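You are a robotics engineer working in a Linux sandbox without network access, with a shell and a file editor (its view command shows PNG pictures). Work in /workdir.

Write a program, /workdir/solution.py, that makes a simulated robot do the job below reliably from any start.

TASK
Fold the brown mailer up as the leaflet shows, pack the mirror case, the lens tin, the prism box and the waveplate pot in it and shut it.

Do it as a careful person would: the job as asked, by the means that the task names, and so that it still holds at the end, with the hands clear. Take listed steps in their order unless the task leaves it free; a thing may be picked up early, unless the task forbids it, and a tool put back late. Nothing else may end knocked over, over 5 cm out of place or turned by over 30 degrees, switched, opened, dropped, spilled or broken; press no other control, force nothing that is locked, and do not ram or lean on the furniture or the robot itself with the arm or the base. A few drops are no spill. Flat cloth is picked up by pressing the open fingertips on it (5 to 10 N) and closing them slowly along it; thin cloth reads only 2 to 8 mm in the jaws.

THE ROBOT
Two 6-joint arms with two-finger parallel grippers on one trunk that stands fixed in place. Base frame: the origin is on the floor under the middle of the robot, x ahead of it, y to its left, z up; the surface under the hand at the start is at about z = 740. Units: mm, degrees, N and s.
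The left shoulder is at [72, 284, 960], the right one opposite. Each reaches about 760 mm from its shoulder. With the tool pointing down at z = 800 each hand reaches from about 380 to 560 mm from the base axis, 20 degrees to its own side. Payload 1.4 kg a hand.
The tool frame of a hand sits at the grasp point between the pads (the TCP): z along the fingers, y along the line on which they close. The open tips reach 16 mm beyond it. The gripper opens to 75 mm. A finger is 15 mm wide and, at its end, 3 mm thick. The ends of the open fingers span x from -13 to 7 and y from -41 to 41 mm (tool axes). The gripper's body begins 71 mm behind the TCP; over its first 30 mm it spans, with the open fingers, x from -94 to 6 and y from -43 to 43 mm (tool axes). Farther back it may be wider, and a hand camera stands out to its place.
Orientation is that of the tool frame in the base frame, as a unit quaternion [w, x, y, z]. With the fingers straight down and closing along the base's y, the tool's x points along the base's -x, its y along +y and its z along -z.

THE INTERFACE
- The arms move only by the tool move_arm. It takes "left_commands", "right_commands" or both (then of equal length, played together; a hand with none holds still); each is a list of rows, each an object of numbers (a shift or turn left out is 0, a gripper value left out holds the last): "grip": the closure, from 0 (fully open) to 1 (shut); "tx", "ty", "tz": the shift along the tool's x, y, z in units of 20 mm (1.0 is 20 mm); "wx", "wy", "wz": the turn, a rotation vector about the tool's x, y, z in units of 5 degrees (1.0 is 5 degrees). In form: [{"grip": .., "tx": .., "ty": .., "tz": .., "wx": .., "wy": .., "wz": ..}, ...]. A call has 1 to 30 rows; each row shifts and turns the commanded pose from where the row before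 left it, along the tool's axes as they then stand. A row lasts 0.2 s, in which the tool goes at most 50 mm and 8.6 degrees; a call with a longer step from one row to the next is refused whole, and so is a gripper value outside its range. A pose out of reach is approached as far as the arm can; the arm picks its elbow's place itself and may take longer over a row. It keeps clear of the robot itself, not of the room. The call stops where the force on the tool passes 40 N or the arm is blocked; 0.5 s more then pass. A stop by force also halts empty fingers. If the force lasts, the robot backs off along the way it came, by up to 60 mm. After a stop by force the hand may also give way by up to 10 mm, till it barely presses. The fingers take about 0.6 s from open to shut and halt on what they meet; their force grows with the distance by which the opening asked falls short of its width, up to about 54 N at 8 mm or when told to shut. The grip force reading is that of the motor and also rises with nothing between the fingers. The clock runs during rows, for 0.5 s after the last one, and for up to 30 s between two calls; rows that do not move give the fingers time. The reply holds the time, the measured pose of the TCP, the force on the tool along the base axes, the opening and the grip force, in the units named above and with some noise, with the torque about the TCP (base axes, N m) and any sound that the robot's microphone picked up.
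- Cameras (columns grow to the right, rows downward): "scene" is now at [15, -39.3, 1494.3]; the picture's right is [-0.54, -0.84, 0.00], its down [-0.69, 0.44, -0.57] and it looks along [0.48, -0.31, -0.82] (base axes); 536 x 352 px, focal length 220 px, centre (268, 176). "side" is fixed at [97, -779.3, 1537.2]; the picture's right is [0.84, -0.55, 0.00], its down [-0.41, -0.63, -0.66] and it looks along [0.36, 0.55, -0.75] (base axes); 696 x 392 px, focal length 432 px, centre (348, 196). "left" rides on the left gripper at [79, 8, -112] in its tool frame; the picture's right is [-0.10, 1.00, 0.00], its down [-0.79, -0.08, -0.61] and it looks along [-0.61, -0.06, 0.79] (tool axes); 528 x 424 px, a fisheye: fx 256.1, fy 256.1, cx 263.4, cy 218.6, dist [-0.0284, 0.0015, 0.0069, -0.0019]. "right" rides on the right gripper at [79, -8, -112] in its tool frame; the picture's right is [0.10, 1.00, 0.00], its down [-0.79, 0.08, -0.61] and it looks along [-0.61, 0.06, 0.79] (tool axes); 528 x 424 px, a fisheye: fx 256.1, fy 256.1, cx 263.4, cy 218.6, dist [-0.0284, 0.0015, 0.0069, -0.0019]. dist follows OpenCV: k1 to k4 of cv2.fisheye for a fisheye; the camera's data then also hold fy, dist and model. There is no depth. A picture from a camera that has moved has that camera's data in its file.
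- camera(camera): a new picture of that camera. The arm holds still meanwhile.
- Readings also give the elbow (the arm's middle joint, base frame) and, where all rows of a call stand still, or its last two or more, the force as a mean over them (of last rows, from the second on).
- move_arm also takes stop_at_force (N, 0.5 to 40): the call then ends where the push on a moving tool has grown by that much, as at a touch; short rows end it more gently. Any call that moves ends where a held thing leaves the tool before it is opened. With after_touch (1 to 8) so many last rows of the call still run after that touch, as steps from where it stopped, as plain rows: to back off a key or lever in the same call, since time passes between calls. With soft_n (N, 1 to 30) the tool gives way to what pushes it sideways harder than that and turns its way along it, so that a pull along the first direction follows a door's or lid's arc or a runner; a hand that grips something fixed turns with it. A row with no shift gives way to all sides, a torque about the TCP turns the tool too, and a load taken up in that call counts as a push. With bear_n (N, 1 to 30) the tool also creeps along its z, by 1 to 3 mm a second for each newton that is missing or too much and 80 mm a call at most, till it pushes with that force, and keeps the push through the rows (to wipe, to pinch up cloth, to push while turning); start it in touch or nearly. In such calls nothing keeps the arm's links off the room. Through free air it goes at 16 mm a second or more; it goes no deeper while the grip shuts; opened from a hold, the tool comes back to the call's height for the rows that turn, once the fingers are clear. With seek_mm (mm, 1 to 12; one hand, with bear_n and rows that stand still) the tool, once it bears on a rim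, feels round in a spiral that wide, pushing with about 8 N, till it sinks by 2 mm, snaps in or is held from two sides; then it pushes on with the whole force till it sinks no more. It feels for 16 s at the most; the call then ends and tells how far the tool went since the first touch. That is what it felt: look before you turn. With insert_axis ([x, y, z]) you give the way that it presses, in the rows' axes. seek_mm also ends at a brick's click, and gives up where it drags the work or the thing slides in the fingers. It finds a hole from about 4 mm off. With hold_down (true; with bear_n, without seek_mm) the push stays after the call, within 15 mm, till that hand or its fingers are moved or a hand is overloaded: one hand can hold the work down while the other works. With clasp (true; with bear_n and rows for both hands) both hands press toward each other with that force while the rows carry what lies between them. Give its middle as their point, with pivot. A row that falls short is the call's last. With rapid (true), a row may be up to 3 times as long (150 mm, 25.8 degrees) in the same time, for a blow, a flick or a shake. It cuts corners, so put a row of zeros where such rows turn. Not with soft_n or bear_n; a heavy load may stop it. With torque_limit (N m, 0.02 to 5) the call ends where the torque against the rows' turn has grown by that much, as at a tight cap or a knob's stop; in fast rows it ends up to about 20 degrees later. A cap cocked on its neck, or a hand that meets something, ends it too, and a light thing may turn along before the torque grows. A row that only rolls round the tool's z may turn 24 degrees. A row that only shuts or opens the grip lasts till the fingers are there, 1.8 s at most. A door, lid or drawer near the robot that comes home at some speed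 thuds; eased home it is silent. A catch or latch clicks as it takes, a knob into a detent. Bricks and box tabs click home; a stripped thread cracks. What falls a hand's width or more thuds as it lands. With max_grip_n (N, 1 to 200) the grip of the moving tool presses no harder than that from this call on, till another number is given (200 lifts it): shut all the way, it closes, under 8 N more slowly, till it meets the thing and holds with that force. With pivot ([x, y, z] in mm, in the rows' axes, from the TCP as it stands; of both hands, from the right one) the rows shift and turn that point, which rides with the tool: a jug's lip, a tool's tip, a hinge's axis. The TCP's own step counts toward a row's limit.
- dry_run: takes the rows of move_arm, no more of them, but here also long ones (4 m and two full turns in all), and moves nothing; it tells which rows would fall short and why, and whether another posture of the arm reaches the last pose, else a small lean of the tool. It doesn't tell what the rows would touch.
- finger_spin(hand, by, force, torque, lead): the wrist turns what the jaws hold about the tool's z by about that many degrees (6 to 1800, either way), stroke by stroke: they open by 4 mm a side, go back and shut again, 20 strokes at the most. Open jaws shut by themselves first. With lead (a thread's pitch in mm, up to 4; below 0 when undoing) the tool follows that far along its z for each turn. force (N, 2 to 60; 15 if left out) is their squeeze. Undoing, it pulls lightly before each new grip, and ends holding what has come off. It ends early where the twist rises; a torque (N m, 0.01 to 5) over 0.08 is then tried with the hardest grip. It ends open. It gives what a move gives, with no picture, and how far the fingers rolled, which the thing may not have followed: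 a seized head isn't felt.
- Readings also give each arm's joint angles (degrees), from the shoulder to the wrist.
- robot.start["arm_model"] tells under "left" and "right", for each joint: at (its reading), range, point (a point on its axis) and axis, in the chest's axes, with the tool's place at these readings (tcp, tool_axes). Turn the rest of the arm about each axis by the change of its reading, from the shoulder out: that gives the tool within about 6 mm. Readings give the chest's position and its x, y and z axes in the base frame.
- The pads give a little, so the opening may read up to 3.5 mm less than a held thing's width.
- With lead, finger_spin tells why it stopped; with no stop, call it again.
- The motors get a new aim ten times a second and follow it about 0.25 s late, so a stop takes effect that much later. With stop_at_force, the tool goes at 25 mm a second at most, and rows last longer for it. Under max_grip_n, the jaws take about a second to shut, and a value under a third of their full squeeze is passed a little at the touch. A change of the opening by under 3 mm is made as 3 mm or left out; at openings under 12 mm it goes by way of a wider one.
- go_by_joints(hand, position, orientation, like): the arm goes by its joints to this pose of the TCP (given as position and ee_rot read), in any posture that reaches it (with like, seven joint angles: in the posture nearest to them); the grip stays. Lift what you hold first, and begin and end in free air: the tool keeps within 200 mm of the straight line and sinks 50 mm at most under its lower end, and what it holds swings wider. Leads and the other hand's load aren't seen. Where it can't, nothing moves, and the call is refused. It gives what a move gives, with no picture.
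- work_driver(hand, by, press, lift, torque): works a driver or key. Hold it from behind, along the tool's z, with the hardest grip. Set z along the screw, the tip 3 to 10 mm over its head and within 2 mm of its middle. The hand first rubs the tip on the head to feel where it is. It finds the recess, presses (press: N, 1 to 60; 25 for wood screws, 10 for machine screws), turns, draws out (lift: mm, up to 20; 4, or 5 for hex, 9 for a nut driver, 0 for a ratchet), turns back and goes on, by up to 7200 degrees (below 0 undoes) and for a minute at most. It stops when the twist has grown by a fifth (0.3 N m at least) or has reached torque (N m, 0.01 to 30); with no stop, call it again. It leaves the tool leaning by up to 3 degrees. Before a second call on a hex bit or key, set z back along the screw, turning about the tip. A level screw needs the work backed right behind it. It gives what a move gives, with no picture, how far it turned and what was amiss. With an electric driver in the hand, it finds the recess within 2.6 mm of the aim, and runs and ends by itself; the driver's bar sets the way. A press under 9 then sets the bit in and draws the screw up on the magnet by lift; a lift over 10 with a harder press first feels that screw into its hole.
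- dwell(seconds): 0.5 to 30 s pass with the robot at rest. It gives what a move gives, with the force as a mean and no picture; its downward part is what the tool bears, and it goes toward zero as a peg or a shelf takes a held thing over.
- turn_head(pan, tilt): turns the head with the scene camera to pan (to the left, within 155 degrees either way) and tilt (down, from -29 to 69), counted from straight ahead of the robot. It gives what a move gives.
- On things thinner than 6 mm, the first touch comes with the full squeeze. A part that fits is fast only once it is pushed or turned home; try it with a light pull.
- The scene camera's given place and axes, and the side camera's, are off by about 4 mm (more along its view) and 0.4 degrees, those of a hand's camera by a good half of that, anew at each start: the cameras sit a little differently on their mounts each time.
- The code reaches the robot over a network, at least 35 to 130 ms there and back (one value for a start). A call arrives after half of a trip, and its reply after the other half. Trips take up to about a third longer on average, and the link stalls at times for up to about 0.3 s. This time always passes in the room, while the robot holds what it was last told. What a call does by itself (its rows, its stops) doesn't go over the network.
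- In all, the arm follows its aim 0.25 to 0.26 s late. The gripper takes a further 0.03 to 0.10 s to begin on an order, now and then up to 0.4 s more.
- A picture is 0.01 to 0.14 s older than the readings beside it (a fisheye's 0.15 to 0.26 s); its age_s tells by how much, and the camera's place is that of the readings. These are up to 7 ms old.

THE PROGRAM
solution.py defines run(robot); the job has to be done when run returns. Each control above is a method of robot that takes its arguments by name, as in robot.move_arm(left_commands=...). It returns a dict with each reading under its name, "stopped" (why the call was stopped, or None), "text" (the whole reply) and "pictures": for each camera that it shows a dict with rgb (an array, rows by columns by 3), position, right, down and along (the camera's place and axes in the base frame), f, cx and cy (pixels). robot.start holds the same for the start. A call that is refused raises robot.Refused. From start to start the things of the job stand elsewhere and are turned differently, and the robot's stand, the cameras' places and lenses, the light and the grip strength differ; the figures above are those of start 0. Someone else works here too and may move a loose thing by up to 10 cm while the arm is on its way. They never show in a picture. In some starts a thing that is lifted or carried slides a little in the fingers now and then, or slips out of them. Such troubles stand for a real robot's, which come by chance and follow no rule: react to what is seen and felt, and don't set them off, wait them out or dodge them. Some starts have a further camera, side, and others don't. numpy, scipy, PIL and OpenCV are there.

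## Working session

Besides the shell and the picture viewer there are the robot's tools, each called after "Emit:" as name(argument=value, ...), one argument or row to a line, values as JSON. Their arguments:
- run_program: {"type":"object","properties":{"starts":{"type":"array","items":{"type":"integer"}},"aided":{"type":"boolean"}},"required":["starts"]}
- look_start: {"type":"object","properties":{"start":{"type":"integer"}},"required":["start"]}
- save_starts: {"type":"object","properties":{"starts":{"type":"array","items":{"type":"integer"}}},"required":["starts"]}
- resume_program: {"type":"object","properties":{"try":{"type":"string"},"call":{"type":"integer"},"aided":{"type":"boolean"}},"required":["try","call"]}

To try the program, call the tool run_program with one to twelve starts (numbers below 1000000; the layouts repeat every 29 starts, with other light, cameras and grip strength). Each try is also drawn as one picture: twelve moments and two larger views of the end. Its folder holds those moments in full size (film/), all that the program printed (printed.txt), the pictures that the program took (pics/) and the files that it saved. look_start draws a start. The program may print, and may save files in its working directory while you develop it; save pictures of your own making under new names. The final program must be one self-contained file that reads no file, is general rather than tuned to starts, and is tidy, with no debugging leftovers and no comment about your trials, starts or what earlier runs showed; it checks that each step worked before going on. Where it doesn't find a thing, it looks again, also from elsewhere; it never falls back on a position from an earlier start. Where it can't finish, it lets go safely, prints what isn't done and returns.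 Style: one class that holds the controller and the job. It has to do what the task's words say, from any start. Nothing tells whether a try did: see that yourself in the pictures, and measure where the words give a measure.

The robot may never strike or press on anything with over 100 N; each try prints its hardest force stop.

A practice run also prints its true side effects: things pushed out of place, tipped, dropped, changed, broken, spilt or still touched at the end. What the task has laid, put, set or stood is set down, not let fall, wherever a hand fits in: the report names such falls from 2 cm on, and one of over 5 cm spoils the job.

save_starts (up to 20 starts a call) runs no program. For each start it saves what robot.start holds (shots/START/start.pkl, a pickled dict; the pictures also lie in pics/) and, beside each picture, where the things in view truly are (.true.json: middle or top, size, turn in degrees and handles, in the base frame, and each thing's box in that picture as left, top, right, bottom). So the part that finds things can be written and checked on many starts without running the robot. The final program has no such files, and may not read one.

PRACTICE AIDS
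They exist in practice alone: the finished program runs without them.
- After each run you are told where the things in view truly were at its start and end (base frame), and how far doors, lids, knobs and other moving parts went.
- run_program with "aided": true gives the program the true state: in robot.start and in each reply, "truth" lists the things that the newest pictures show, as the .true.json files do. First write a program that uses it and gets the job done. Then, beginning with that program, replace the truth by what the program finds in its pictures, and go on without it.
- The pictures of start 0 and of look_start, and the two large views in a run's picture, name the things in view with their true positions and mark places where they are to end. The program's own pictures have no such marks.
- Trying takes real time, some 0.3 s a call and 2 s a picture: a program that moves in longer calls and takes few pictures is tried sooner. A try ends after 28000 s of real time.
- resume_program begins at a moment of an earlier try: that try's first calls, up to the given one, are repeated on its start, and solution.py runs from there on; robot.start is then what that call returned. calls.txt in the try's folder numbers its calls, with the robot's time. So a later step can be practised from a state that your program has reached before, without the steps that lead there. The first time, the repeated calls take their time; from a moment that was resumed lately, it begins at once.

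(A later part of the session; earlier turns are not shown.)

```bash
cd /workdir && cat src/c_fold.py
```

```text
    # ------------------------------------------------------------------ holding the mailer

    def assign(self, worker):
        """Mirrors the waypoints for this hand to work on its own side. Gives it and the holding hand."""
        self.side = SIDE[worker]
        return worker, OTHER[worker]

    def hold(self, hand, point, axes, force, **spreads):
        """Pins the mailer to the table with shut fingertips, and looks whether it still lies as it did."""
        for _ in range(3):
            self.swing({hand: aim((*point[:2], 125), axes, width=0)})
            self.move({hand: [aim(np.add(point, (0, 0, 12)), axes)]})
            self.move({hand: [aim(point, axes), aim(point, axes, (0, 0, -force))]}, mm=5)
            if self.locate(place=6, **spreads) and abs(self.miss(hand)[2]) < 10:
                return
            self.rise(hand, height=125)
        raise RuntimeError('the mailer cannot be held down')

    def rise(self, *hands, height=110.):
        """Takes the load off the fingertips and lifts them straight up."""
        paths = {}
        for hand in hands:
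            tool = self.true_chain(hand, self.arms[hand].joints)[0]
            x, y, z = apply(tool, (0, 0, TIP))
            paths[hand] = [aim((x, y, level), tool[:3, :3]) for level in (z + 3, max(TABLE + height, z + 3))]
        self.move(paths, WORLD)

    @staticmethod
    def pinching(height=35., force=(0, 0, 0), width=0., y=-67.):
        """The waypoint of the hand that holds the mailer by its front wall."""
        return aim((-68, y, height), lean(0, -10, -1), force, width)

    def pinch(self, hand):
        """Takes the front wall between the fingers and presses it down. Tells whether the wall is in them."""
        self.swing({hand: self.pinching(120, width=44, y=-72)})
        self.move({hand: [self.pinching(width=44)]})
        self.move({hand: [self.pinching()]}, still=3)
        self.note('pinch', hand)
        if .8 < self.now[hand + '_width'] < 4.5 and abs(self.miss(hand)[2]) < 10:
            self.move({hand: [self.pinching(force=(0, 0, -15))]})
            if self.locate(place=4, back_wall=3, front_wall=2):
                return True
        self.unpinch(hand)
        self.locate(back_wall=5, front_wall=3)
        return False

    def unpinch(self, hand):
        self.move({hand: [self.pinching()]})
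        self.move({hand: [self.pinching(width=30)]}, still=2)
        self.move({hand: [self.pinching(120, width=30)]})

    def withdraw(self, hand):
        """Takes a hand that is above the mailer over to its own side."""
        self.swing({hand: aim((SIDE[hand] * self.side * 230, -60, 150), lean(90))})

    def carry(self, hand, goal):
        """Slides the mailer, which a hand holds by its front wall, to a place [x, y, yaw]."""
        start = np.r_[self.mailer[:2, 3], yaw_of(self.mailer)]
        change = np.r_[goal[:2] - start[:2], wrap(goal[2] - start[2])]
        mirror = np.diag([self.side, 1., 1., 1.])
        path = [self.pinching() for _ in range(8)]
        for i, point in enumerate(path):
            point.pose = inverse(self.work()) @ flat(*start + change * (i + 1) / 8) @ mirror @ point.pose
        self.move({hand: [self.pinching()] + path}, mm=20, degrees=4, still=1)
        self.mailer = flat(*goal)
        self.move({hand: [self.pinching(force=(0, 0, -15))]})

    # ------------------------------------------------------------------ folding

    def lift_front_edge(self, worker, holder):
        """Presses a pad against the flat blank's front edge and lifts all up to the back wall. Tells whether it held."""
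        def holding(pull=0.):
            return aim((-10, 105, 5), lean(0, 0, 25), (0, -pull, -17))

        def lifting(angle, push=0., lift=0., radius=195.4, down=0.):
            point, normal, along = swept((-35, 66.4, 1.5), (0, -1, 0), angle, radius)
            return aim(point, lean(0, 0, angle / 2 - 14), lift * normal - push * along - (0, 0, down), 30, -15)

        self.swing({worker: aim((-35, -150, 70), lean(0, 0, -10), width=30)})
        self.move({worker: [lifting(4, radius=204)]})
        # A first small lift leaves the edge a little off the table, so that the pad sits deeper for the second.
        for angles in ((1, 3, 8), (1, 3, 8, 16, 24, 33)):
            self.move({worker: [lifting(0, radius=201), lifting(0, radius=201, down=4), lifting(0, 4, down=6),
                                lifting(0, 8, down=5)], holder: [holding()] * 3 + [holding(4)]}, mm=4, still=1)
            self.note('edge', worker)
            for angle in angles:
                self.move({worker: [lifting(angle, 8, min(1.8, .3 + angle / 8))]}, mm=3 + angle / 4)
                if self.miss(worker)[1] > 20:
                    self.note('slipped', worker)
                    self.move({worker: [lifting(angle + 8)], holder: [holding()]})
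                    return False
            self.note('lift', worker)
            self.move({worker: [lifting(.7 * angle, 6, 1), lifting(.4 * angle, 4, .5), lifting(.27 * angle, 2),
                                lifting(.27 * angle, radius=203)], holder: [holding(3), holding()]}, mm=12)
        self.move({worker: [lifting(9, radius=220)]})
        return True

    @staticmethod
    def front_wall(angle, radius, slant, push):
        point, normal, _ = swept((25, -66.4, 1.5), (0, -1, 0), angle, radius, 4)
        return aim(point, lean(0, 0, slant), push * normal, 0)

    def loosen_walls(self, worker):
        """Creases the back and front walls a little, so that fingertips fit under both ends of the blank."""
        worker, holder = self.assign(worker)
        self.hold(holder, (-10, 105, 5), lean(0, 0, 25), 17)
        self.insist('the front edge slips off the fingertip', self.lift_front_edge, worker, holder, tries=4)
        self.move({worker: [aim((25, y, z), lean(0, 0, -52), width=0) for y, z in ((-160, 35), (-145, 7), (-114, 7))]}, mm=12)
        self.move({holder: [aim((x, y, z), lean(0, 0, slant), (0, 0, -press)) for x, y, z, slant, press in (
            (-10, 105, 7, 25, 0), (-10, 105, 40, 25, 0), (-45, 10, 40, 10, 0), (-45, 10, 18, 10, 0))]})
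        self.move({holder: [aim((-45, 10, 5), lean(0, 0, 10), (0, 0, -press)) for press in (0, 19)]}, mm=5)
        self.note('floor held', holder, worker)
        self.move({worker: [self.front_wall(*row) for row in ((30, 50, -55, 3), (50, 50, -53, 4.5), (70, 52, -50, 5))]}, mm=10)
        self.note('hook', worker)
        bore = np.linalg.norm(self.miss(worker)[1:]) < 14
        self.move({worker: [self.front_wall(50, 52, -52, 1.5), self.front_wall(25, 55, -55, 0), self.front_wall(20, 95, -55, 0)]},
                  mm=15)
        self.rise(holder, height=60)
        self.rise(worker, height=90)
        return bore

    def fold_back_wall(self, holder):
        """Overfolds the back wall, with the lid on it, so that it springs back to upright."""
        holder, worker = self.assign(holder)

        def pushing(angle, radius, slant, push, inward=0.):
            point, normal, along = swept((0, 66.4, 1.5), (0, 1, 0), angle, radius, 4)
            return aim(point, lean(0, 0, slant), push * normal - inward * along, 0)

        self.swing({worker: aim((0, 340, 80), lean(0, 0, 50))})
        self.hold(holder, (-30, -15, 5), lean(0, 0, -38), 17, front_wall=10, back_wall=8)
        self.move({worker: [aim((0, y, z), lean(0, 0, 55)) for y, z in ((335, 25), (330, 9), (303, 9))]}, mm=12)
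        self.move({worker: [pushing(*row) for row in (
            (12, 236, 55, .6), (22, 232, 55, 1), (35, 228, 57, 1.2), (50, 215, 60, 1.2), (65, 190, 60, 1.4),
            (75, 130, 55, 1.9), (82, 50, 48, 4), (100, 50, 38, 5), (120, 50, 30, 5), (130, 50, 25, 5, 1))]}, mm=17)
        self.note('BW 130', worker)
        self.move({holder: [aim((-30, y, z), lean(0, 0, slant)) for y, z, slant in (
            (-15, 6, -38), (-25, 22, -40), (-140, 95, -45), (-260, 120, -35))]}, mm=25)
        self.move({worker: [pushing(142, 50, 20, 7, 1.5), pushing(152, 50, 18, 8, 1.5)]}, mm=12)
        self.call('dwell', seconds=20)
        self.note('BW max', worker)
        self.move({worker: [pushing(*row) for row in (
            (140, 50, 20, 4, 1), (120, 50, 30, 2.5, 1), (100, 50, 35, 1), (85, 50, 45, 0), (65, 62, 50, 0))]}, mm=15)
        self.move({worker: [aim((0, 190, 80), lean(0, 0, 40))]})
        self.note('BW rest')

    def fold_front_wall(self, worker):
        """Overfolds the front wall, so that it springs back to upright."""
        worker, holder = self.assign(worker)
        self.hold(holder, (-45, 6, 5), lean(0, 0, 5), 19, back_wall=3)
        self.swing({worker: aim((25, -165, 70), lean(0, 0, -52), width=0)})
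        self.move({worker: [aim((25, y, 9), lean(0, 0, -52)) for y in (-145, -115)]}, mm=20)
        self.move({worker: [self.front_wall(*row) for row in (
            (35, 52, -55, 3), (60, 52, -52, 5), (90, 54, -46, 5), (120, 54, -46, 5), (150, 54, -48, 8))]}, mm=12)
        self.call('dwell', seconds=20)
        self.note('FW max', worker, holder)
        self.move({worker: [self.front_wall(130, 54, -46, 3), self.front_wall(100, 54, -46, 1.5), self.front_wall(70, 54, -46, 0),
                            aim((60, -200, 130), lean(0, 0, -35))]}, mm=15)
        self.rise(holder, height=110)
        self.note('FW rest')

    def fold_ears(self, worker):
        """Overfolds the two ears of one side, so that they spring back to square."""
        def pushing(end, angle, heading, x, y, behind, push=1.5):
            along, normal = polar(angle) * (1, -end), polar(angle)[::-1] * (-1, -end)
            point = (104.8, end * 66.4) + 45 * along - behind * normal
            return aim((*point, 26), lean(heading, x, y), (*push * normal, 0), 0)

        self.swing({worker: aim((215, 60, 110), lean(50, 36, 5), width=0)})
        self.move({worker: [aim((200, 110, 50), lean(50, 36, 5)), pushing(1, -38, 54, 36, 6, 7, 0)]})
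        self.move({worker: [pushing(1, *row) for row in (
            (0, 51, 38, 0, 7), (30, 49, 37, 0, 8), (60, 36, 37, -10, 9), (90, 35, 35, -15, 9),
            (125, 20, 24, -20, 8), (148, 16, 22, -26, 7))]}, mm=12)
        self.call('dwell', seconds=10)
        self.note('back ear', worker)
        self.move({worker: [pushing(1, 125, 20, 24, -20, 8, .7), pushing(1, 95, 35, 35, -15, 9, 0),
                            pushing(1, 70, 36, 37, -10, 9, 0), aim((200, -10, 90), lean(35, 25, -10))]}, mm=20)
        self.move({worker: [aim((150, -105, 90), lean(30, 5, -14)), pushing(-1, -38, 30, 5, -14, 8, 0)]})
        self.move({worker: [pushing(-1, *row) for row in (
            (0, 36, 3, -15, 6), (45, 35, 14, -14, 7), (90, 35, 20, 0, 9), (125, 30, 20, 7, 8),
            (146, 27, 20, 9, 7))]}, mm=12)
        self.call('dwell', seconds=10)
        self.note('front ear', worker)
        self.move({worker: [pushing(-1, 125, 30, 20, 7, 8, .7), pushing(-1, 95, 35, 20, 0, 9, 0),
                            pushing(-1, 70, 35, 18, -5, 9, 0), aim((200, -30, 120), lean(45, 10, 0))]}, mm=20)

    @staticmethod
    def rolling(point, x, y, width=0., force=(0, 0, 0)):
        """A waypoint for the inner fingertip of a hand that straddles a side wall."""
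        return aim(point, lean(90, x, y), force, width, width / 2)

    def outer_wall(self, angle, radius, x, y, push):
        point, normal, _ = swept((108.2, -10, 1.5), (1, 0, 0), angle, radius, 4)
        return self.rolling(point, x, y, 0, push * normal)

    def raise_side(self, worker, holder):
        """Tips the mailer up by its front wall, slips a fingertip under a side flap and raises that."""
        self.swing({worker: self.rolling((275, -15, 70), 52, -5)})
        self.move({holder: [self.pinching(), self.pinching(62, y=-63)],
                   worker: [self.rolling((265, -15, z), 52, -5) for z in (30, 6)]}, mm=15, still=1)
        self.move({worker: [self.rolling((233, -15, 6), 52, -5)],
                   holder: [self.pinching(62, (.7, 0, 0), y=-63)]}, mm=12)
        self.note('under', worker, holder)
        self.move({holder: [self.pinching(force=(1.5, 0, 0)), self.pinching(force=(1.5, 0, -16))],
                   worker: [self.outer_wall(12, 122, 52, -5, .8)]}, mm=8)
        self.note('down', worker, holder)
        self.move({worker: [self.outer_wall(*row, 1.3) for row in (
            (25, 120, 50, -5), (45, 117, 42, -10), (70, 110, 30, -15), (88, 105, 20, -20))]}, mm=12)
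        self.note('O up', worker)
        self.move({worker: [self.outer_wall(70, 112, 30, -15, .6), self.outer_wall(45, 120, 42, -10, 0),
                            self.rolling((250, 0, 120), 40, 0)]}, mm=20)

    def square_back_wall(self, worker):
        """Nudges the lid forward by its wing till the back wall is upright; friction in the crease keeps it so."""
        def behind(x, y, push=0.):
            return aim((x, y, 112), lean(90, 42, -6), (0, -push, 0), 0)

        self.move({worker: [behind(215, 60), behind(190, 122), behind(128, 122)]})
        self.move({worker: [behind(128, 70, .5)]}, mm=10, still=3)
        self.note('nudge', worker)
        self.move({worker: [behind(128, 80), behind(128, 100)]}, mm=4)
        self.move({worker: [behind(200, 100), behind(240, 20)]}, mm=25)

    def roll_side(self, worker):
        """Stands an outer wall up, rolls the inner wall over the ears and pulls its tabs into their slots."""
        def topping(angle, behind, width, push):
            point, normal, _ = swept((108.2, -3, 64.5), (1, 0, 0), angle, 33, behind)
            return self.rolling(point, 20, -20, width, push * normal)

        def lowering(angle, slant, radius, push, margin):
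            point, normal, _ = swept((101.4, -3, 64.5), (1, 0, 0), angle, radius, 1.5)
            return self.rolling(point, slant, -20, (110 + margin - point[0]) / polar(slant)[0], (0, 0, push * normal[2]))

        def squeezing(height, pull=0., width=None, x=104.8):
            return aim((x, -3, height), lean(90, 0, -20), (0, 0, -pull), width)

        self.swing({worker: self.rolling((275, -15, 80), 48, -8)})
        self.move({worker: [self.outer_wall(15, 150, 48, -8, 0), self.outer_wall(24, 115, 46, -10, 0)]})
        self.move({worker: [self.outer_wall(*row) for row in (
            (55, 108, 38, -12, .8), (72, 102, 30, -15, 1.4), (89, 96, 20, -20, 1.8))]}, mm=12)
        self.move({worker: [topping(*row) for row in (
            (100, 4, 0, 3.5), (120, 4, 30, 4), (145, 3.5, 56, 4), (165, 3, 56, 4), (182, 2, 56, 4))]}, mm=6, still=1)
        self.note('T', worker)
        self.move({worker: [lowering(*row) for row in (
            (200, 17, 35, 4, 5), (220, 10, 42, 3, 4), (235, 5, 52, 2, 4), (242, 0, 59, 1, 4))]}, mm=5, still=1)
        self.note('I', worker)
        self.move({worker: [squeezing(14, 0, 24, 98)]}, still=2)
        self.move({worker: [squeezing(17, 0, 8)]}, still=6)
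        self.note('pinch', worker)
        self.move({worker: [squeezing(*row) for row in ((14, 5), (12, 9), (10, 13), (8, 17))]}, mm=1, still=2)
        self.note('drag', worker)
        self.move({worker: [squeezing(10), squeezing(10, 0, 25)]}, still=3)
        self.move({worker: [aim((104.8, -35, 110), lean(90, 0, -20))]})

    def hold_wall(self, holder):
        """Pins the mailer by the top of a side wall, clear of the lid's way."""
        self.hold(holder, (-105.5, -5, 68), lean(90, -30, -5), 26, lid=2)

    def fold_wing(self, worker):
        """Overfolds a wing of the upright lid, so that it springs back to just past square."""
        def pushing(angle, heading, x, y, push, behind=4.):
            cos, sin = polar(angle)
            point = (96.6 + 38 * cos + behind * sin, 68 - 2.5 * push * cos - 38 * sin + behind * cos, 104)
            return aim(point, lean(heading, x, y), (-push * sin, -push * cos, 0), 0)

        self.swing({worker: aim((215, 20, 120), lean(65, 45, 0), width=0)})
        self.move({worker: [aim((180, 88, 108), lean(65, 50, 8)), pushing(-20, 65, 50, 10, 0)]})
        self.move({worker: [pushing(*row) for row in (
            (0, 65, 50, 12, 2.5), (30, 65, 50, 14, 3.8), (60, 60, 50, 12, 3.8), (90, 55, 48, 5, 3.8),
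            (120, 40, 48, -3, 3.8), (150, 22, 46, -18, 3.8), (168, 13, 40, -33, 4, 3))]}, mm=8)
        self.call('dwell', seconds=8)
        self.note('wing max', worker)
        self.move({worker: [pushing(150, 22, 46, -18, 2.5), pushing(120, 40, 48, -3, .8), pushing(85, 55, 48, 5, 0),
                            aim((200, -10, 130), lean(60, 40, 0))]}, mm=15)

    def fold_tuck(self, worker):
        """Takes the tuck flap by its faces and folds it, while the lid bends back out of the way."""
        def gripping(lid, tuck, width, depth=33., pull=0.):
            hinge, normal, _ = swept((20, 68, 64.5), (0, 1, 0), 90 + lid, 129.6)
            point = swept(hinge, (0, 1, 0), 90 + lid + tuck, depth)[0]
            return aim(point, turn(lid + tuck) @ lean(180, 45), -pull * normal, width)

        above = gripping(0, 0, 60, 80)
        self.swing({worker: aim((200, 0, 250), lean(130, 40, 0), width=60)})
        self.move({worker: [above, gripping(0, 0, 60)]})
        self.move({worker: [gripping(0, 0, 0)]}, still=3)
        self.note('tuck grip', worker)
        self.move({worker: [gripping(-.41 * tuck, tuck, 0, pull=3) for tuck in (15, 40, 65, 90, 110)]}, mm=10, degrees=4,
                  still=3)
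        self.note('tuck max', worker)
        self.move({worker: [gripping(-35, 85, 0, pull=1.5), gripping(-22, 60, 0)]}, mm=10)
        self.move({worker: [gripping(-22, 60, 40)]}, still=2)
        self.move({worker: [gripping(-22, 60, 40, 85), aim((220, 20, 230), lean(130, 40, 0))]})

    def shut_lid(self, worker):
        """Draws the lid down with one fingertip, while the other keeps the tuck flap folded till it is inside."""
        def hooking(lid, inset, out, tilt, width, push=0., behind=1.5, squeeze=0.):
            point, normal, along = swept((0, 68, 64.5), (0, 1, 0), 90 + lid, 129.6 - inset, behind)
            axes = turn(tilt) @ lean(180, out)
            return aim(point - 7 * axes[:, 0], axes, push * normal - squeeze * along, width, -width / 2)

        def spanning(lid, tuck, push, squeeze):
            ahead, below = 42 * polar(tuck)
            rise = np.degrees(np.arcsin(below / 52))
            return hooking(lid, 52 * polar(rise)[0] - ahead, 25, lid - 90 + rise, 52, push, squeeze=squeeze)

        self.swing({worker: aim((200, 60, 280), lean(150, 40, 0), width=75)})
        self.move({worker: [hooking(-22, -45, 45, 0, 75, behind=12), hooking(-22, 12, 45, 0, 75, behind=12)]})
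        self.guide({worker: [hooking(*row) for row in (
            (-5, 16, 40, 0, 75, 1), (20, 16, 32, -5, 75, 1.8), (46, 15, 27, -12, 75, 1.8), (46, 15, 27, -12, 52, 1.8))]
            + [spanning(*row) for row in (
                (47, 75, 1.5, 2.5), (49, 95, 1.2, 4), (52, 110, 1.2, 5), (62, 112, 1.2, 5), (71, 108, 1.2, 5))]},
            (0, 1, 1), mm=8, degrees=4)
        self.move({worker: [spanning(71, 100, 0, 0), aim((0, -45, 150), lean(180, 25, -15), width=60)]}, mm=10)

    def press_lid(self, worker):
        def pressing(y, height, force=0.):
            return aim((0, y, height), lean(150, 15, -5), (0, 0, -force), 0)

        self.swing({worker: pressing(-40, 160)})
        self.move({worker: [pressing(-45, 100, 3), pressing(-50, 68, 5), pressing(-50, 68, 8)]}, mm=8, still=2)
        self.note('pressed', worker)
        self.rise(worker, height=140)
```

```bash
cd /workdir && tail -n 14 src/a_head.py && sed -n 1,135p src/b_arm.py
```

```text
    return np.linalg.norm(points - np.clip(points, *PLATE), axis=-1)


def outline_points(step=4):
    """Points on the top of the flat blank's cut edges, and the edges' outward normals."""
    points, normals = [], []
    for line in OUTLINE:
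        for a, b in zip(np.array(line[:-1], float), np.array(line[1:], float)):
            length, along = np.linalg.norm(b - a), unit(b - a)
            for distance in np.linspace(3, length - 3, int((length - 6) / step) + 1):
                points.append([*(a + distance * along), CARD])
                normals.append([along[1], -along[0], 0])
    return [np.r_[half, np.multiply(half, (-1, 1, 1))] for half in (points, normals)]


class MailerPacker:
    """Drives the two arms and does the job. A step that cannot be done raises a RuntimeError."""

    def __init__(self, robot):
        self.robot = robot
        self.now = robot.start
        self.arms = {hand: self.new_arm(hand) for hand in HANDS}
        self.mailer = flat(420, 0, 0)   # the mailer frame in the base frame
        self.angles = {}          # how far the mailer's creases are folded
        self.eye_error = np.zeros(6)   # how the scene camera sits off its given pose
        self.side = 1             # -1 while waypoints are mirrored, for the mailer's other side
        self.views = []           # where the hand cameras stood over the flat blank
        self.lies = []            # the places [x, y, yaw] at which the flat blank has lain
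        self.things = {}          # the places [x, y, yaw] of the things that are not packed yet
        self.parked = {}          # where things have been set aside
        self.packed = []
        self.clutter = []         # spots that look like card but are not the mailer
        self.first = 'right'      # the hand at the blank's front while it lies sideways
        self.holder = None        # the hand that holds the mailer by its front wall
        self.carrying = False
        self.heard = ''
        for hand in HANDS:
            self.resync(hand)

    # ------------------------------------------------------------------ arms

    def new_arm(self, hand):
        model = self.now['arm_model'][hand]
        chest = pose(self.now['chest position'], np.array(self.now['chest axes']).T)
        axes = unit(np.array(model['axis'])[JOINTS] @ chest[:3, :3].T)
        cross = np.cross(np.eye(3), axes[:, None])
        tool = pose(model['tcp'], Rotation.from_matrix(np.array(model['tool_axes']).T).as_matrix())
        return SimpleNamespace(zero=np.array(model['at'])[JOINTS], limits=np.array(model['range'])[JOINTS],
                               points=apply(chest, np.array(model['point'])[JOINTS]), axes=axes,
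                               cross=cross, tool=chest @ tool, errors=ERROR_MEAN.copy(), width=75.)

    def chain(self, hand, joints):
        """The tool's pose as the robot reads it at these joints, and the joints' points and axes."""
        arm = self.arms[hand]
        angles = np.radians(joints - arm.zero)[:, None, None]
        turns = np.eye(3) + np.sin(angles) * arm.cross + (1 - np.cos(angles)) * (arm.cross @ arm.cross)
        axes, place, points, directions = np.eye(3), np.zeros(3), np.zeros((6, 3)), np.zeros((6, 3))
        for i in range(6):
            points[i], directions[i] = axes @ arm.points[i] + place, axes @ arm.axes[i]
            axes = axes @ turns[i]
            place = points[i] - axes @ arm.points[i]
        return pose(place, axes) @ arm.tool, points, directions

    def true_chain(self, hand, joints, errors=None):
        """The same for the true tool, which the errors of the readings put elsewhere."""
        arm = self.arms[hand]
        errors = arm.errors if errors is None else errors
        tool, points, directions = self.chain(hand, joints + errors[:6])
        lever = apply(tool, (-30, 0, -150)) - points[2:4]
        weight = .015 * (lever[:, 1] * directions[2:4, 0] - lever[:, 0] * directions[2:4, 1])
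        sag = np.r_[0, 0, -errors[8:10] * weight, 0, 0]
        tool, points, directions = self.chain(hand, joints + errors[:6] + sag)
        tilt = turn(*errors[6:8])
        foot = pose(arm.points[0] - tilt @ arm.points[0], tilt)
        return foot @ tool, apply(foot, points), directions @ tilt.T

    def solve(self, hand, target, joints, chain=None):
        """The joints nearest to a pose of the tool, and by how much the fingertips miss it."""
        low, high = (self.arms[hand].limits + (1.5, -1.5)).T
        low[2] = 28
        chain = chain or self.true_chain
        for _ in range(30):
            tool, points, directions = chain(hand, joints)
            tip = apply(tool, (0, 0, TIP))
            miss = np.r_[apply(target, (0, 0, TIP)) - tip, turn_of(target[:3, :3] @ tool[:3, :3].T) / 2]
            slopes = np.r_[np.radians(np.cross(directions, tip - points).T), directions.T / 2]
            free = np.ones(6)
            for _ in range(2):
                usable = slopes * free
                step = np.linalg.solve(usable.T @ usable + .002 * np.eye(6), usable.T @ miss)
                free *= ~((joints <= low) & (step < 0) | (joints >= high) & (step > 0))
            if np.abs(step).max() < .01:
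                break
            joints = np.clip(joints + step * min(1, 15 / np.abs(step).max()), low, high)
        return joints, np.linalg.norm(miss)

    def posture(self, hand, target):
        """Solves for a pose of the tool from the arm's usual posture, wherever the arm is now."""
        away = apply(target, (-44, 0, -190))[:2] - self.arms[hand].points[0][:2]
        bearing = np.degrees(np.arctan2(away[1], away[0]))
        pitch = np.degrees(np.arctan2(target[:2, 2] @ unit(away), -target[2, 2]))
        rest = turn(z=-bearing) @ turn(*pitch * polar(bearing + 90)) @ target[:3, :3]
        roll = np.clip(np.degrees(np.arctan2(rest[1, 0], -rest[0, 0])), -115, 115)
        return self.solve(hand, target, np.array([SIDE[hand] * bearing, 25, 95, 55, 90, SIDE[hand] * roll]))

    def read_tool(self, hand):
        w, x, y, z = self.now[hand + '_ee_rot']
        return pose(self.now[hand + '_position'], Rotation.from_quat([x, y, z, w]).as_matrix())

    def read_joints(self, hand):
        joints = np.array(self.now[hand + '_joint angles'])[JOINTS]
        return self.solve(hand, self.read_tool(hand), joints, self.chain)[0]

    def tool(self, hand):
        """The true pose of the tool in the base frame."""
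        joints = self.read_joints(hand)
        strain = self.solve(hand, self.arms[hand].command, joints, self.chain)[0] - joints
        return self.true_chain(hand, joints - FLEX * strain)[0]

    def tip(self, hand):
        """The point between the fingertips in the mailer frame."""
        return apply(inverse(self.work()) @ self.tool(hand), (0, 0, TIP))

    def miss(self, hand):
        """How far the fingertips are from their last waypoint, in the mailer frame."""
        wanted = self.true_chain(hand, self.arms[hand].joints)[0]
        return self.tip(hand) - apply(inverse(self.work()) @ wanted, (0, 0, TIP))

    def work(self):
        """The mailer frame, mirrored to the side that is being worked on."""
        return self.mailer @ np.diag([self.side, 1., 1., 1.])

    def resync(self, hand):
        """Takes where the arm has got to as its command, as the robot does after a stop."""
        arm = self.arms[hand]
        arm.command, arm.joints = self.read_tool(hand), self.read_joints(hand)
        arm.force, arm.slack = np.zeros(3), np.zeros(6)

    def call(self, name, **arguments):
        reply = getattr(self.robot, name)(**arguments)
        if 'left_position' in reply:
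            self.now = reply
        self.heard += ' '.join(re.findall(r'heard: (.*)', reply['text']))
        return reply

    def in_base(self, point, frame=None):
        """A waypoint of a frame, by default the mailer's, in the base frame."""
        frame = self.work() if frame is None else frame
        mirror = np.diag([1., np.sign(np.linalg.det(frame)), 1., 1.])
```

```bash
cd /workdir && cat src/d_see.py src/e_things.py
```

```text
    # ------------------------------------------------------------------ the scene camera

    def glance(self):
        """A picture from the scene camera, with the camera's true pose."""
        picture = self.call('camera', camera='scene')['pictures']['scene']
        return picture, camera_pose(picture) @ shift(self.eye_error)

    def hidden(self, camera, low, shape, step):
        """The part of a top view of the table that the robot hides."""
        mask = np.zeros(shape, np.uint8)
        mask[:, :max(0, int((cast(camera, PLATE[1])[0] - low[0]) / step))] = 1
        for hand in HANDS:
            for *point, radius in self.spheres(hand, self.read_joints(hand)):
                scale = (camera[2, 3] - TABLE) / (camera[2, 3] - point[2])
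                middle = ((cast(camera, np.array(point)) - low) / step).round().astype(int)
                cv2.circle(mask, middle.tolist(), int((radius + 12) * scale / step), 1, -1)
        return mask > 0

    def card_view(self, picture, camera, low, size, step):
        """A top view of how much each spot looks like brown card, and where it shows either card or table."""
        image = top_view(picture, camera, low, size, step)
        light = image.mean(-1)
        seen = (light > 12) & ~self.hidden(camera, low, light.shape, step)
        warmth = (image[..., 0] - image[..., 2]) / (image[..., 0] + image[..., 2])
        lit = seen & (light > .6 * np.percentile(light[seen], 70))
        rough = warmth - np.percentile(warmth[lit], 30)
        table = lit & ~grow(blur(rough, 4 / step) > .1, 12 / step) & (rough > -.1)
        local = [blur(values * table, 50 / step) / (blur(table, 50 / step) + 1e-6) for values in (warmth, light)]
        warmth -= local[0]
        card = np.clip(warmth / np.median(warmth[lit & (warmth > .1)]), 0, 1)
        for x, y, radius in self.clutter + [(*place[:2], 45) for place in self.things.values()]:
            rows, columns = np.ogrid[:len(seen), :len(seen[0])]
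            seen &= np.hypot(low[0] + step * columns - x, low[1] + step * rows - y) > radius
        dark = blur(light, 2 / step) < .66 * local[1]
        return card, seen & ~grow(dark & ~grow(card > .6, 3 / step), 3 / step)

    @staticmethod
    def silhouette(camera, frame, angles, low, shape, step):
        """The mailer as the camera sees it against the table, in a top view."""
        mask = np.zeros((shape[0] * 3, shape[1] * 3), np.uint8)
        for corners in panel_corners(angles):
            fill(mask, (cast(camera, apply(frame, corners)) - low) / step * 3 + 1, 255)
        return cv2.resize(mask, shape[::-1], interpolation=cv2.INTER_AREA) / np.float32(255)

    def search_mailer(self, picture, camera, angles, yaws):
        """The mailer's rough frame, anywhere on the table, at one of these yaws."""
        low, step = np.array([-200., -900.]), 6.
        card, seen = self.card_view(picture, camera, low, (1300, 1800), step)
        evidence, middle, best = ((2 * card - 1) * seen).astype(np.float32), apply(self.mailer, MIDDLE)[:2], []
        for yaw in yaws:
            frame = flat(*middle, yaw) @ pose(np.negative(MIDDLE))
            template = self.silhouette(camera, frame, angles, middle - 390, (130, 130), step)
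            _, score, _, corner = cv2.minMaxLoc(cv2.matchTemplate(evidence, template, cv2.TM_CCORR))
            best.append((score, *(frame[:2, 3] + low + np.multiply(corner, step) + 390 - middle), yaw))
        return flat(*max(best)[1:])

    def fit_mailer(self, picture, camera, mailer, angles, spreads):
        """Fits the mailer's silhouette from a frame and angles on. spreads names what may change: creases,
        'place' or the 'camera'. The result tells how much of the outline agrees with the card that is seen.
        """
        step, low = 2., mailer[:2, 3] + 40 * mailer[:2, 1] - 380
        card, seen = self.card_view(picture, camera, low, (760, 760), step)
        measured = [name for name in spreads if name in PANELS]
        spread = np.r_[np.full(3, spreads.get('place', 0.)), np.multiply((4, 4, 6, .4, .4, .4), spreads.get('camera', 0.)),
                       [spreads[name] for name in measured], 1]
        nudges = np.r_[1, 1, .4, 1, 1, 3, .08, .08, .3, [.4 if name in ('back wall', 'lid') else 1.5 for name in measured], 0]
        free = np.flatnonzero(spread)

        def state(values):
            changed = {name: angles.get(name, 0) + value for name, value in zip(measured, values[9:])}
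            return mailer @ shift([*values[:2], 0, 0, 0, values[2]]), {**angles, **changed}

        def drawn(values):
            frame, folds = state(values)
            return self.silhouette(camera, inverse(camera @ shift(values[3:9]) @ inverse(camera)) @ frame, folds,
                                   low, card.shape, step)

        def missed(values, sigma):
            model = drawn(values)
            edge = np.hypot(*np.gradient(blur(model, 1), step))
            return model, edge, blur((card - blur(model, 1) - values[-1] * edge) * seen, sigma)

        def cost(values, miss, limit):
            return limit ** 2 * np.arctan((miss / limit) ** 2).sum() + ((values[free] / spread[free]) ** 2).sum()

        values = np.zeros(len(spread))
        for sigma, limit in [(8, 1), (8, 1), (5, .5), (5, .5), (3, .3), (2, .3), (1.5, .2), (1, .2), (1, .2)]:
            model, edge, miss = missed(values, sigma)
            changes = [(drawn(values + nudges * (np.arange(len(values)) == i)) - model) / nudges[i] for i in free[:-1]]
            slopes = np.array([blur(blur(change, 1) * seen, sigma) for change in changes] + [blur(edge * seen, sigma)])
            slopes, prior = slopes.reshape(len(free), -1), 1 / spread[free] ** 2
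            weighted = slopes / (1 + (miss.ravel() / limit) ** 4)
            stride = np.zeros(len(values))
            stride[free] = np.linalg.solve(weighted @ slopes.T + np.diag(prior), weighted @ miss.ravel() - prior * values[free])
            values = min((values + share * stride for share in (0, .3, 1, 1.8)),
                         key=lambda tried: cost(tried, missed(tried, sigma)[2], limit))
        model = drawn(values) > .5
        wrong = (model != (card > .5)) & seen
        rim = grow(model, 5) & grow(~model, 5) & seen
        return SimpleNamespace(state=state(values), eye=values[3:9], agrees=1 - wrong[rim].mean(), wrong=wrong.sum())

    def locate(self, *outcomes, **spreads):
        """Finds the mailer again, and tells whether it lies where it did.

        The outcomes are sets of angles that its creases may have by now. The spreads name the
        creases to be measured, with how many degrees they may be off those.
        """
        spreads = {'place': 10, **creases(**spreads)}
        guesses = [{**self.angles, **outcome} for outcome in outcomes or [{}]]
        for _ in range(2):
            picture, camera = self.glance()
            fits = [self.fit_mailer(picture, camera, self.mailer, angles, spreads) for angles in guesses]
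            if max(fit.agrees for fit in fits) < .86:
                yaws = yaw_of(self.mailer) + np.arange(-40, 41, 4)
                fits += [self.fit_mailer(picture, camera, self.search_mailer(picture, camera, angles, yaws), angles, spreads)
                         for angles in guesses]
            fit = min(fits, key=lambda fit: fit.wrong)
            self.report(fits, fit, spreads)
            if fit.agrees > .76:
                change = inverse(self.mailer) @ fit.state[0]
                self.mailer, self.angles = fit.state
                return np.hypot(*change[:2, 3]) < 14 and abs(yaw_of(change)) < 5
        raise RuntimeError('the mailer is not to be seen as it should be')

    def survey(self):
        """Finds the flat blank, and what else on the table looks like card."""
        self.call('turn_head', pan=0, tilt=60)
        self.home()
        picture, camera = self.glance()
        self.mailer = self.search_mailer(picture, camera, {}, range(0, 360, 4))
        self.locate(place=20)
        card, seen = self.card_view(picture, camera, MAP_LOW, MAP_SIZE, MAP_STEP)
        blank = grow(self.silhouette(camera, self.mailer, {}, MAP_LOW, card.shape, MAP_STEP) > 0, 12 / MAP_STEP)
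        count, patches = cv2.connectedComponents(((card > .5) & seen & ~blank).astype(np.uint8))
        for patch in range(1, count):
            (x, y), radius = cv2.minEnclosingCircle(np.argwhere(patches == patch)[:, ::-1].astype(np.float32))
            x, y = MAP_LOW + MAP_STEP * np.array([x, y])
            if x > 600 and abs(y) < 450 and radius > 3:
                self.clutter.append((x, y, MAP_STEP * radius + 8))

    # ------------------------------------------------------------------ the things

    @staticmethod
    def match_thing(picture, camera, name, middle, reach, step, taken=(), level=TABLE):
        """The best match for a thing within reach of a middle and away from taken places: score, [x, y, yaw]."""
        low, level = np.subtract(middle, reach + 40), level + HEIGHT
        image = np.log(blur(top_view(picture, camera, low, [2 * reach + 80] * 2, step, level), .7))
        image -= blur(image, SHADE / step)
        drift = cast(camera, np.array([*middle, level - HEIGHT]), level) - middle
        length, width, is_round = THINGS[name][:3]
        yaws = np.arange(0, 90 if length == width else 180, 15 if is_round or reach > 150 else 5)
        templates = [thing_template(name, yaw, drift, step) for yaw in yaws]
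        scores = np.array([cv2.matchTemplate(image, template, cv2.TM_CCOEFF_NORMED) for template in templates])
        low = low + step * (len(templates[0]) - 1) / 2
        x, y = np.meshgrid(*[start + step * np.arange(count) for start, count in zip(low, scores.shape[:0:-1])])
        allowed = (x > 140) & (x < 780)
        for place in taken:
            allowed &= np.hypot(x - place[0], y - place[1]) > 36
        best = np.array(np.unravel_index((scores * allowed).argmax(), scores.shape))
        peak, between = scores[tuple(best)], np.zeros(3)
        for axis, offset in enumerate(np.eye(3, dtype=int)):
            before, after = (scores[tuple((best + sign * offset) % scores.shape)] for sign in (-1, 1))
            between[axis] = np.clip((after - before) / (2 * max(2 * peak - before - after, 1e-6)), -.5, .5)
        yaw, row, column = best + between
        return peak, np.array([low[0] + step * column, low[1] + step * row, yaw * yaws[1]])

    def match_things(self, picture, camera, names, taken=()):
        """Searches the whole table for these things. Gives the score and the place of each."""
        taken, found = list(taken), {}
        while len(found) < len(names):
            matches = []
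            for name in set(names) - set(found):
                for y in (-350, 350):
                    place = self.match_thing(picture, camera, name, np.array([480, y]), 350, 3., taken)[1]
                    matches.append((*self.match_thing(picture, camera, name, place[:2], 8, 1.5, taken), name))
            score, place, name = max(matches, key=lambda match: match[0])
            found[name] = score, place
            taken.append(place)
        return found

    def find_things(self):
        """Looks for things outside the mailer, and seeks those that are neither seen nor packed from other places."""
        found = {}
        inside = list(apply(self.mailer, [(x, y, 0) for x in range(-75, 76, 30) for y in range(-45, 46, 30)])) if self.angles else []

        def search(picture, camera):
            missing = [name for name in THINGS if name not in found]
            matches = self.match_things(picture, camera, missing, inside + list(found.values()))
            found.update({name: place for name, (score, place) in matches.items() if score > (.66 if name in self.packed else .55)})
            self.note('things %s' % {name[:4]: round(float(score), 2) for name, (score, place) in matches.items()})
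            return all(name in found or name in self.packed for name in THINGS)

        self.home()
        if not search(*self.glance()):
            self.swing({hand: aim((250, -SIDE[hand] * 230, 1000), lean(SIDE[hand] * 20, -15)) for hand in HANDS}, WORLD)
            complete = search(*self.glance())
            self.home()
            for (x, y, z, heading), hand in product(SEARCH_VIEWS, HANDS):
                if not complete:
                    self.swing({hand: aim((x, -SIDE[hand] * y, z), lean(-SIDE[hand] * heading))}, WORLD, still=2)
                    complete = search(*self.look(hand))
                    self.home(hand)
        self.things = found

    @staticmethod
    def holding(place, heading, pitch, height, width=None):
        """The waypoint of a hand round a thing, leant back by a pitch, with its fingertips at a height."""
        return aim((*place[:2], TABLE + height), turn(z=heading) @ lean(0, -pitch), width=width)

    def grasp(self, hand, name, place, pitches):
        """The best heading and pitch at which a hand takes a thing at a place, or None."""
        length, width, is_round = THINGS[name][:3]
        bearing = self.facing(hand, place)[0]
        turns = np.arange(0, 360, 15 if is_round else 90 if length == width else 180)
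        headings = sorted(wrap(turns + (0 if is_round else place[2] - bearing)), key=abs) + bearing
        others = [footprint(other, lie).astype(np.float32) for other, lie in self.things.items() if other != name]
        for pitch, heading in product(pitches, headings):
            ahead, across = polar(heading), polar(heading + 90)
            low_parts = [(place[:2] + along * ahead + side * (width / 2 + 14) * across, 7) for along in (-10, 0, 10) for side in (-1, 1)]
            if not -20 < pitch < 40:
                low_parts.append((place[:2] - 3.5 * pitch * ahead, 45))
            if (all(cv2.pointPolygonTest(other, spot.tolist(), True) < -room for other in others for spot, room in low_parts)
                    and self.can_hold(hand, place, heading, pitch)):
                return heading, pitch
        return None

    def can_hold(self, hand, place, heading, pitch):
        return all(self.reaches(hand, self.holding(place, heading, pitch, height)) for height in (7, 90))

    def pick(self, hand, name, pitches):
        """Looks at a thing from close by and lifts it a little. Gives the heading and the pitch, or None."""
        width, place, moved = THINGS[name][1], self.things[name], np.inf
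        for _ in range(4):
            grasp = self.grasp(hand, name, place, pitches)
            if grasp is None:
                return None
            if moved < 25:
                break
            self.swing({hand: self.holding(place, *grasp, 90, 75)}, WORLD, still=1)
            others = [lie for other, lie in self.things.items() if other != name]
            score, seen = self.match_thing(*self.look(hand), name, place[:2], 30, 1., others)
            self.note(f'see {name} {score:.2f} {seen - place}', thing=(name, seen))
            if score < .48:
                return None
            moved, place = np.hypot(*(seen - place)[:2]), seen
        self.things[name] = place
        self.move({hand: [self.holding(place, *grasp, 40, min(75, width + 24))]}, WORLD)
        self.guide({hand: [self.holding(place, *grasp, 28)]}, (1, 1, 1), WORLD)
        self.move({hand: [self.holding(place, *grasp, 8)]}, WORLD, mm=10, still=1)
        self.note('down', hand, frame=WORLD)
        if self.tool(hand)[2] @ (0, 0, TIP, 1) < TABLE + 15:
            self.move({hand: [self.holding(place, *grasp, 8, 0)]}, WORLD, still=3)
            self.carrying = True
            if self.holds(hand, name) and self.move({hand: [self.holding(place, *grasp, 36)]}, WORLD, mm=15):
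                return grasp
        self.let_go(hand, width)
        return None

    def holds(self, hand, name):
        return abs(self.now[hand + '_width'] - THINGS[name][1] + 1.5) < 5

    def let_go(self, hand, width):
        """Opens a hand a little wider than a thing and lifts it straight up."""
        self.carrying = False
        here = self.true_chain(hand, self.arms[hand].joints)[0]
        self.move({hand: [aim(apply(here, (0, 0, TIP)), here[:3, :3], width=width + 7)]}, WORLD, still=3)
        self.rise(hand, height=40)

    def crowded(self, goal):
        """The part of the table's map that the mailer and the low hands sweep, on the way to this lie and after."""
        start = np.r_[apply(self.mailer, MIDDLE)[:2], yaw_of(self.mailer)]
        end = np.r_[apply(flat(*goal), MIDDLE)[:2], start[2] + wrap(goal[2] - start[2])]
        blank = np.concatenate(panel_corners({}))
        shapes = [apply(flat(*lie) @ pose(np.negative(MIDDLE)), blank) for lie in np.linspace(start, end, 12)]
        shapes.append(apply(flat(*goal), [(x, y, 0) for x in (-110, 110) for y in (-230, 410)]))
        shapes.append(apply(flat(*UPRIGHT), [(x, y, 0) for x in (-350, 350) for y in (-30, 100)]))
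        shapes.append(apply(flat(*UPRIGHT), np.c_[260 * polar(np.arange(0, 360, 15)).T, np.zeros(24)]))
        return self.swept_by(shapes)

    def swept_by(self, shapes):
        mask = np.zeros(self.table.shape, np.uint8)
        for shape in shapes:
            fill(mask, (shape[:, :2] - MAP_LOW) / MAP_STEP)
        return mask > 0

    def bare_table(self):
        """The part of the table's map where a thing can be set down."""
        picture, camera = self.glance()
        light = np.log(blur(top_view(picture, camera, MAP_LOW, MAP_SIZE, MAP_STEP).mean(-1), 1.5))
        blank = grow(self.silhouette(camera, self.mailer, {}, MAP_LOW, light.shape, MAP_STEP) > 0, 20 / MAP_STEP)
        rough = (np.hypot(*np.gradient(light, MAP_STEP)) > .006).astype(np.uint8)
        rough = cv2.morphologyEx(rough, cv2.MORPH_OPEN, np.ones((2, 2), np.uint8)) | self.hidden(camera, MAP_LOW, light.shape, MAP_STEP)
        for place in self.things.values():
            cv2.circle(rough, ((place[:2] - MAP_LOW) / MAP_STEP).astype(int).tolist(), int(64 / MAP_STEP), 0, -1)
        patches = cv2.connectedComponents((~grow((rough > 0) & ~blank, 40 / MAP_STEP)).astype(np.uint8))[1]
        return patches == np.bincount(patches[blank])[1:].argmax() + 1

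    def nearer_hand(self, name):
        return min(HANDS, key=lambda hand: self.facing(hand, self.things[name])[1])

    def is_ready(self, name, crowded):
        """Whether a thing lies out of the way, where a hand can take it as it is to be packed."""
        place = self.things[name]
        column, row = ((place[:2] - MAP_LOW) / MAP_STEP).astype(int)
        parked = name in self.parked and np.hypot(*(place - self.parked[name])[:2]) < 25
        return ((parked or not grow(crowded, 36 / MAP_STEP)[row, column])
                and self.grasp(self.nearer_hand(name), name, place, [SLOTS[name][3]]) is not None)

    def parking(self, hand, name, pitch, crowded):
        """The nearest bare place that is out of the way, in reach at this pitch and handy for packing, or None."""
        spots = MAP_LOW + MAP_STEP * np.argwhere(self.table & ~grow(crowded, 50 / MAP_STEP))[::7, ::-1]
        for other, place in self.things.items():
            spots = spots[(other == name) | (np.hypot(*(spots - place[:2]).T) > 90)]
        distances = self.facing(hand, spots)[1]
        costs = np.hypot(*(spots - self.things[name][:2]).T) + 3 * np.maximum(np.abs(distances - 385 - pitch / 2) - 50, 0)
        for twist, spot in product((0, 45, -45), spots[np.argsort(costs)[:400:5]]):
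            place = np.r_[spot, self.facing(hand, spot)[0] + twist]
            if self.can_hold(hand, place, place[2], pitch) and self.grasp(hand, name, place, [SLOTS[name][3]]):
                return place
        return None

    def arc(self, hand, start, end, pitch, height):
        """Waypoints that carry a thing round an arm's foot, from one place [x, y, heading] to another."""
        foot, ends = self.arms[hand].points[0][:2], []
        for place in (start, end):
            bearing, distance = self.facing(hand, place)
            ends.append((bearing, distance, wrap(place[2] - bearing)))
        return [self.holding(foot + distance * polar(bearing), bearing + twist, pitch, height)
                for bearing, distance, twist in np.linspace(*ends, 5)[1:]]

    def set_aside(self, name, crowded):
        """Moves a thing to where it is out of the way and in easy reach. Tells whether it could take it."""
        hand = self.nearer_hand(name)
        grasp = self.pick(hand, name, PITCHES)
        if grasp is None:
            return False
        start, pitch = np.r_[self.things[name][:2], grasp[0]], grasp[1]
        place = self.parking(hand, name, pitch, crowded)
        end = start if place is None else place
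        if self.move({hand: self.arc(hand, start, end, pitch, 36) + [self.holding(end, end[2], pitch, 14)]}, WORLD, mm=25):
            self.move({hand: [self.holding(end, end[2], pitch, 6)]}, WORLD, mm=4, still=1)
            self.parked[name] = end
        self.let_go(hand, THINGS[name][1])
        self.rise(hand, height=90)
        if place is None:
            raise RuntimeError(f'there is no room for the {name}')
        return True

    def make_room(self, goal):
        """Sets aside the things that are in the way of the folding or hard to reach."""
        for attempt in range(12):
            crowded = self.crowded(goal)
            waiting = [name for name in self.things if not self.is_ready(name, crowded)]
            if not waiting:
                return
            self.set_aside(waiting[attempt % len(waiting)], crowded)
            self.find_things()
        raise RuntimeError(f'the {waiting[0]} is still in the way')

    def put_in(self, name):
        """Takes a thing from the table and sets it down in its place in the mailer. Tells whether it left the hand there."""
        hand, (x, entry, y, pitch) = self.nearer_hand(name), SLOTS[name]
        self.side, beside = 1, SIDE[hand] * 190

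        def placing(x, y, height):
            return aim((x, y, height), lean(90, 0, -pitch))

        if self.pick(hand, name, [pitch]) is None:
            return False
        if (self.move({hand: [placing(beside, -25, 36)]}, mm=30) and self.holds(hand, name)
                and self.move({hand: [placing(beside, -25, 92), placing(x, -25, 92), placing(x, entry, 45)]}, mm=25)):
            self.guide({hand: [placing(x, entry, 38)]}, (1, 1, 0))
            self.move({hand: [placing(x, entry, 16), placing(x, y, 16), placing(x, y, 9)]}, mm=6, still=1)
            self.note('placed', hand)
        self.let_go(hand, THINGS[name][1])
        inside = abs(self.tip(hand)[0]) < 150
        if inside:
            self.move({hand: [placing(self.tip(hand)[0], -25, 100), placing(beside, -25, 110)]})
        return inside
```

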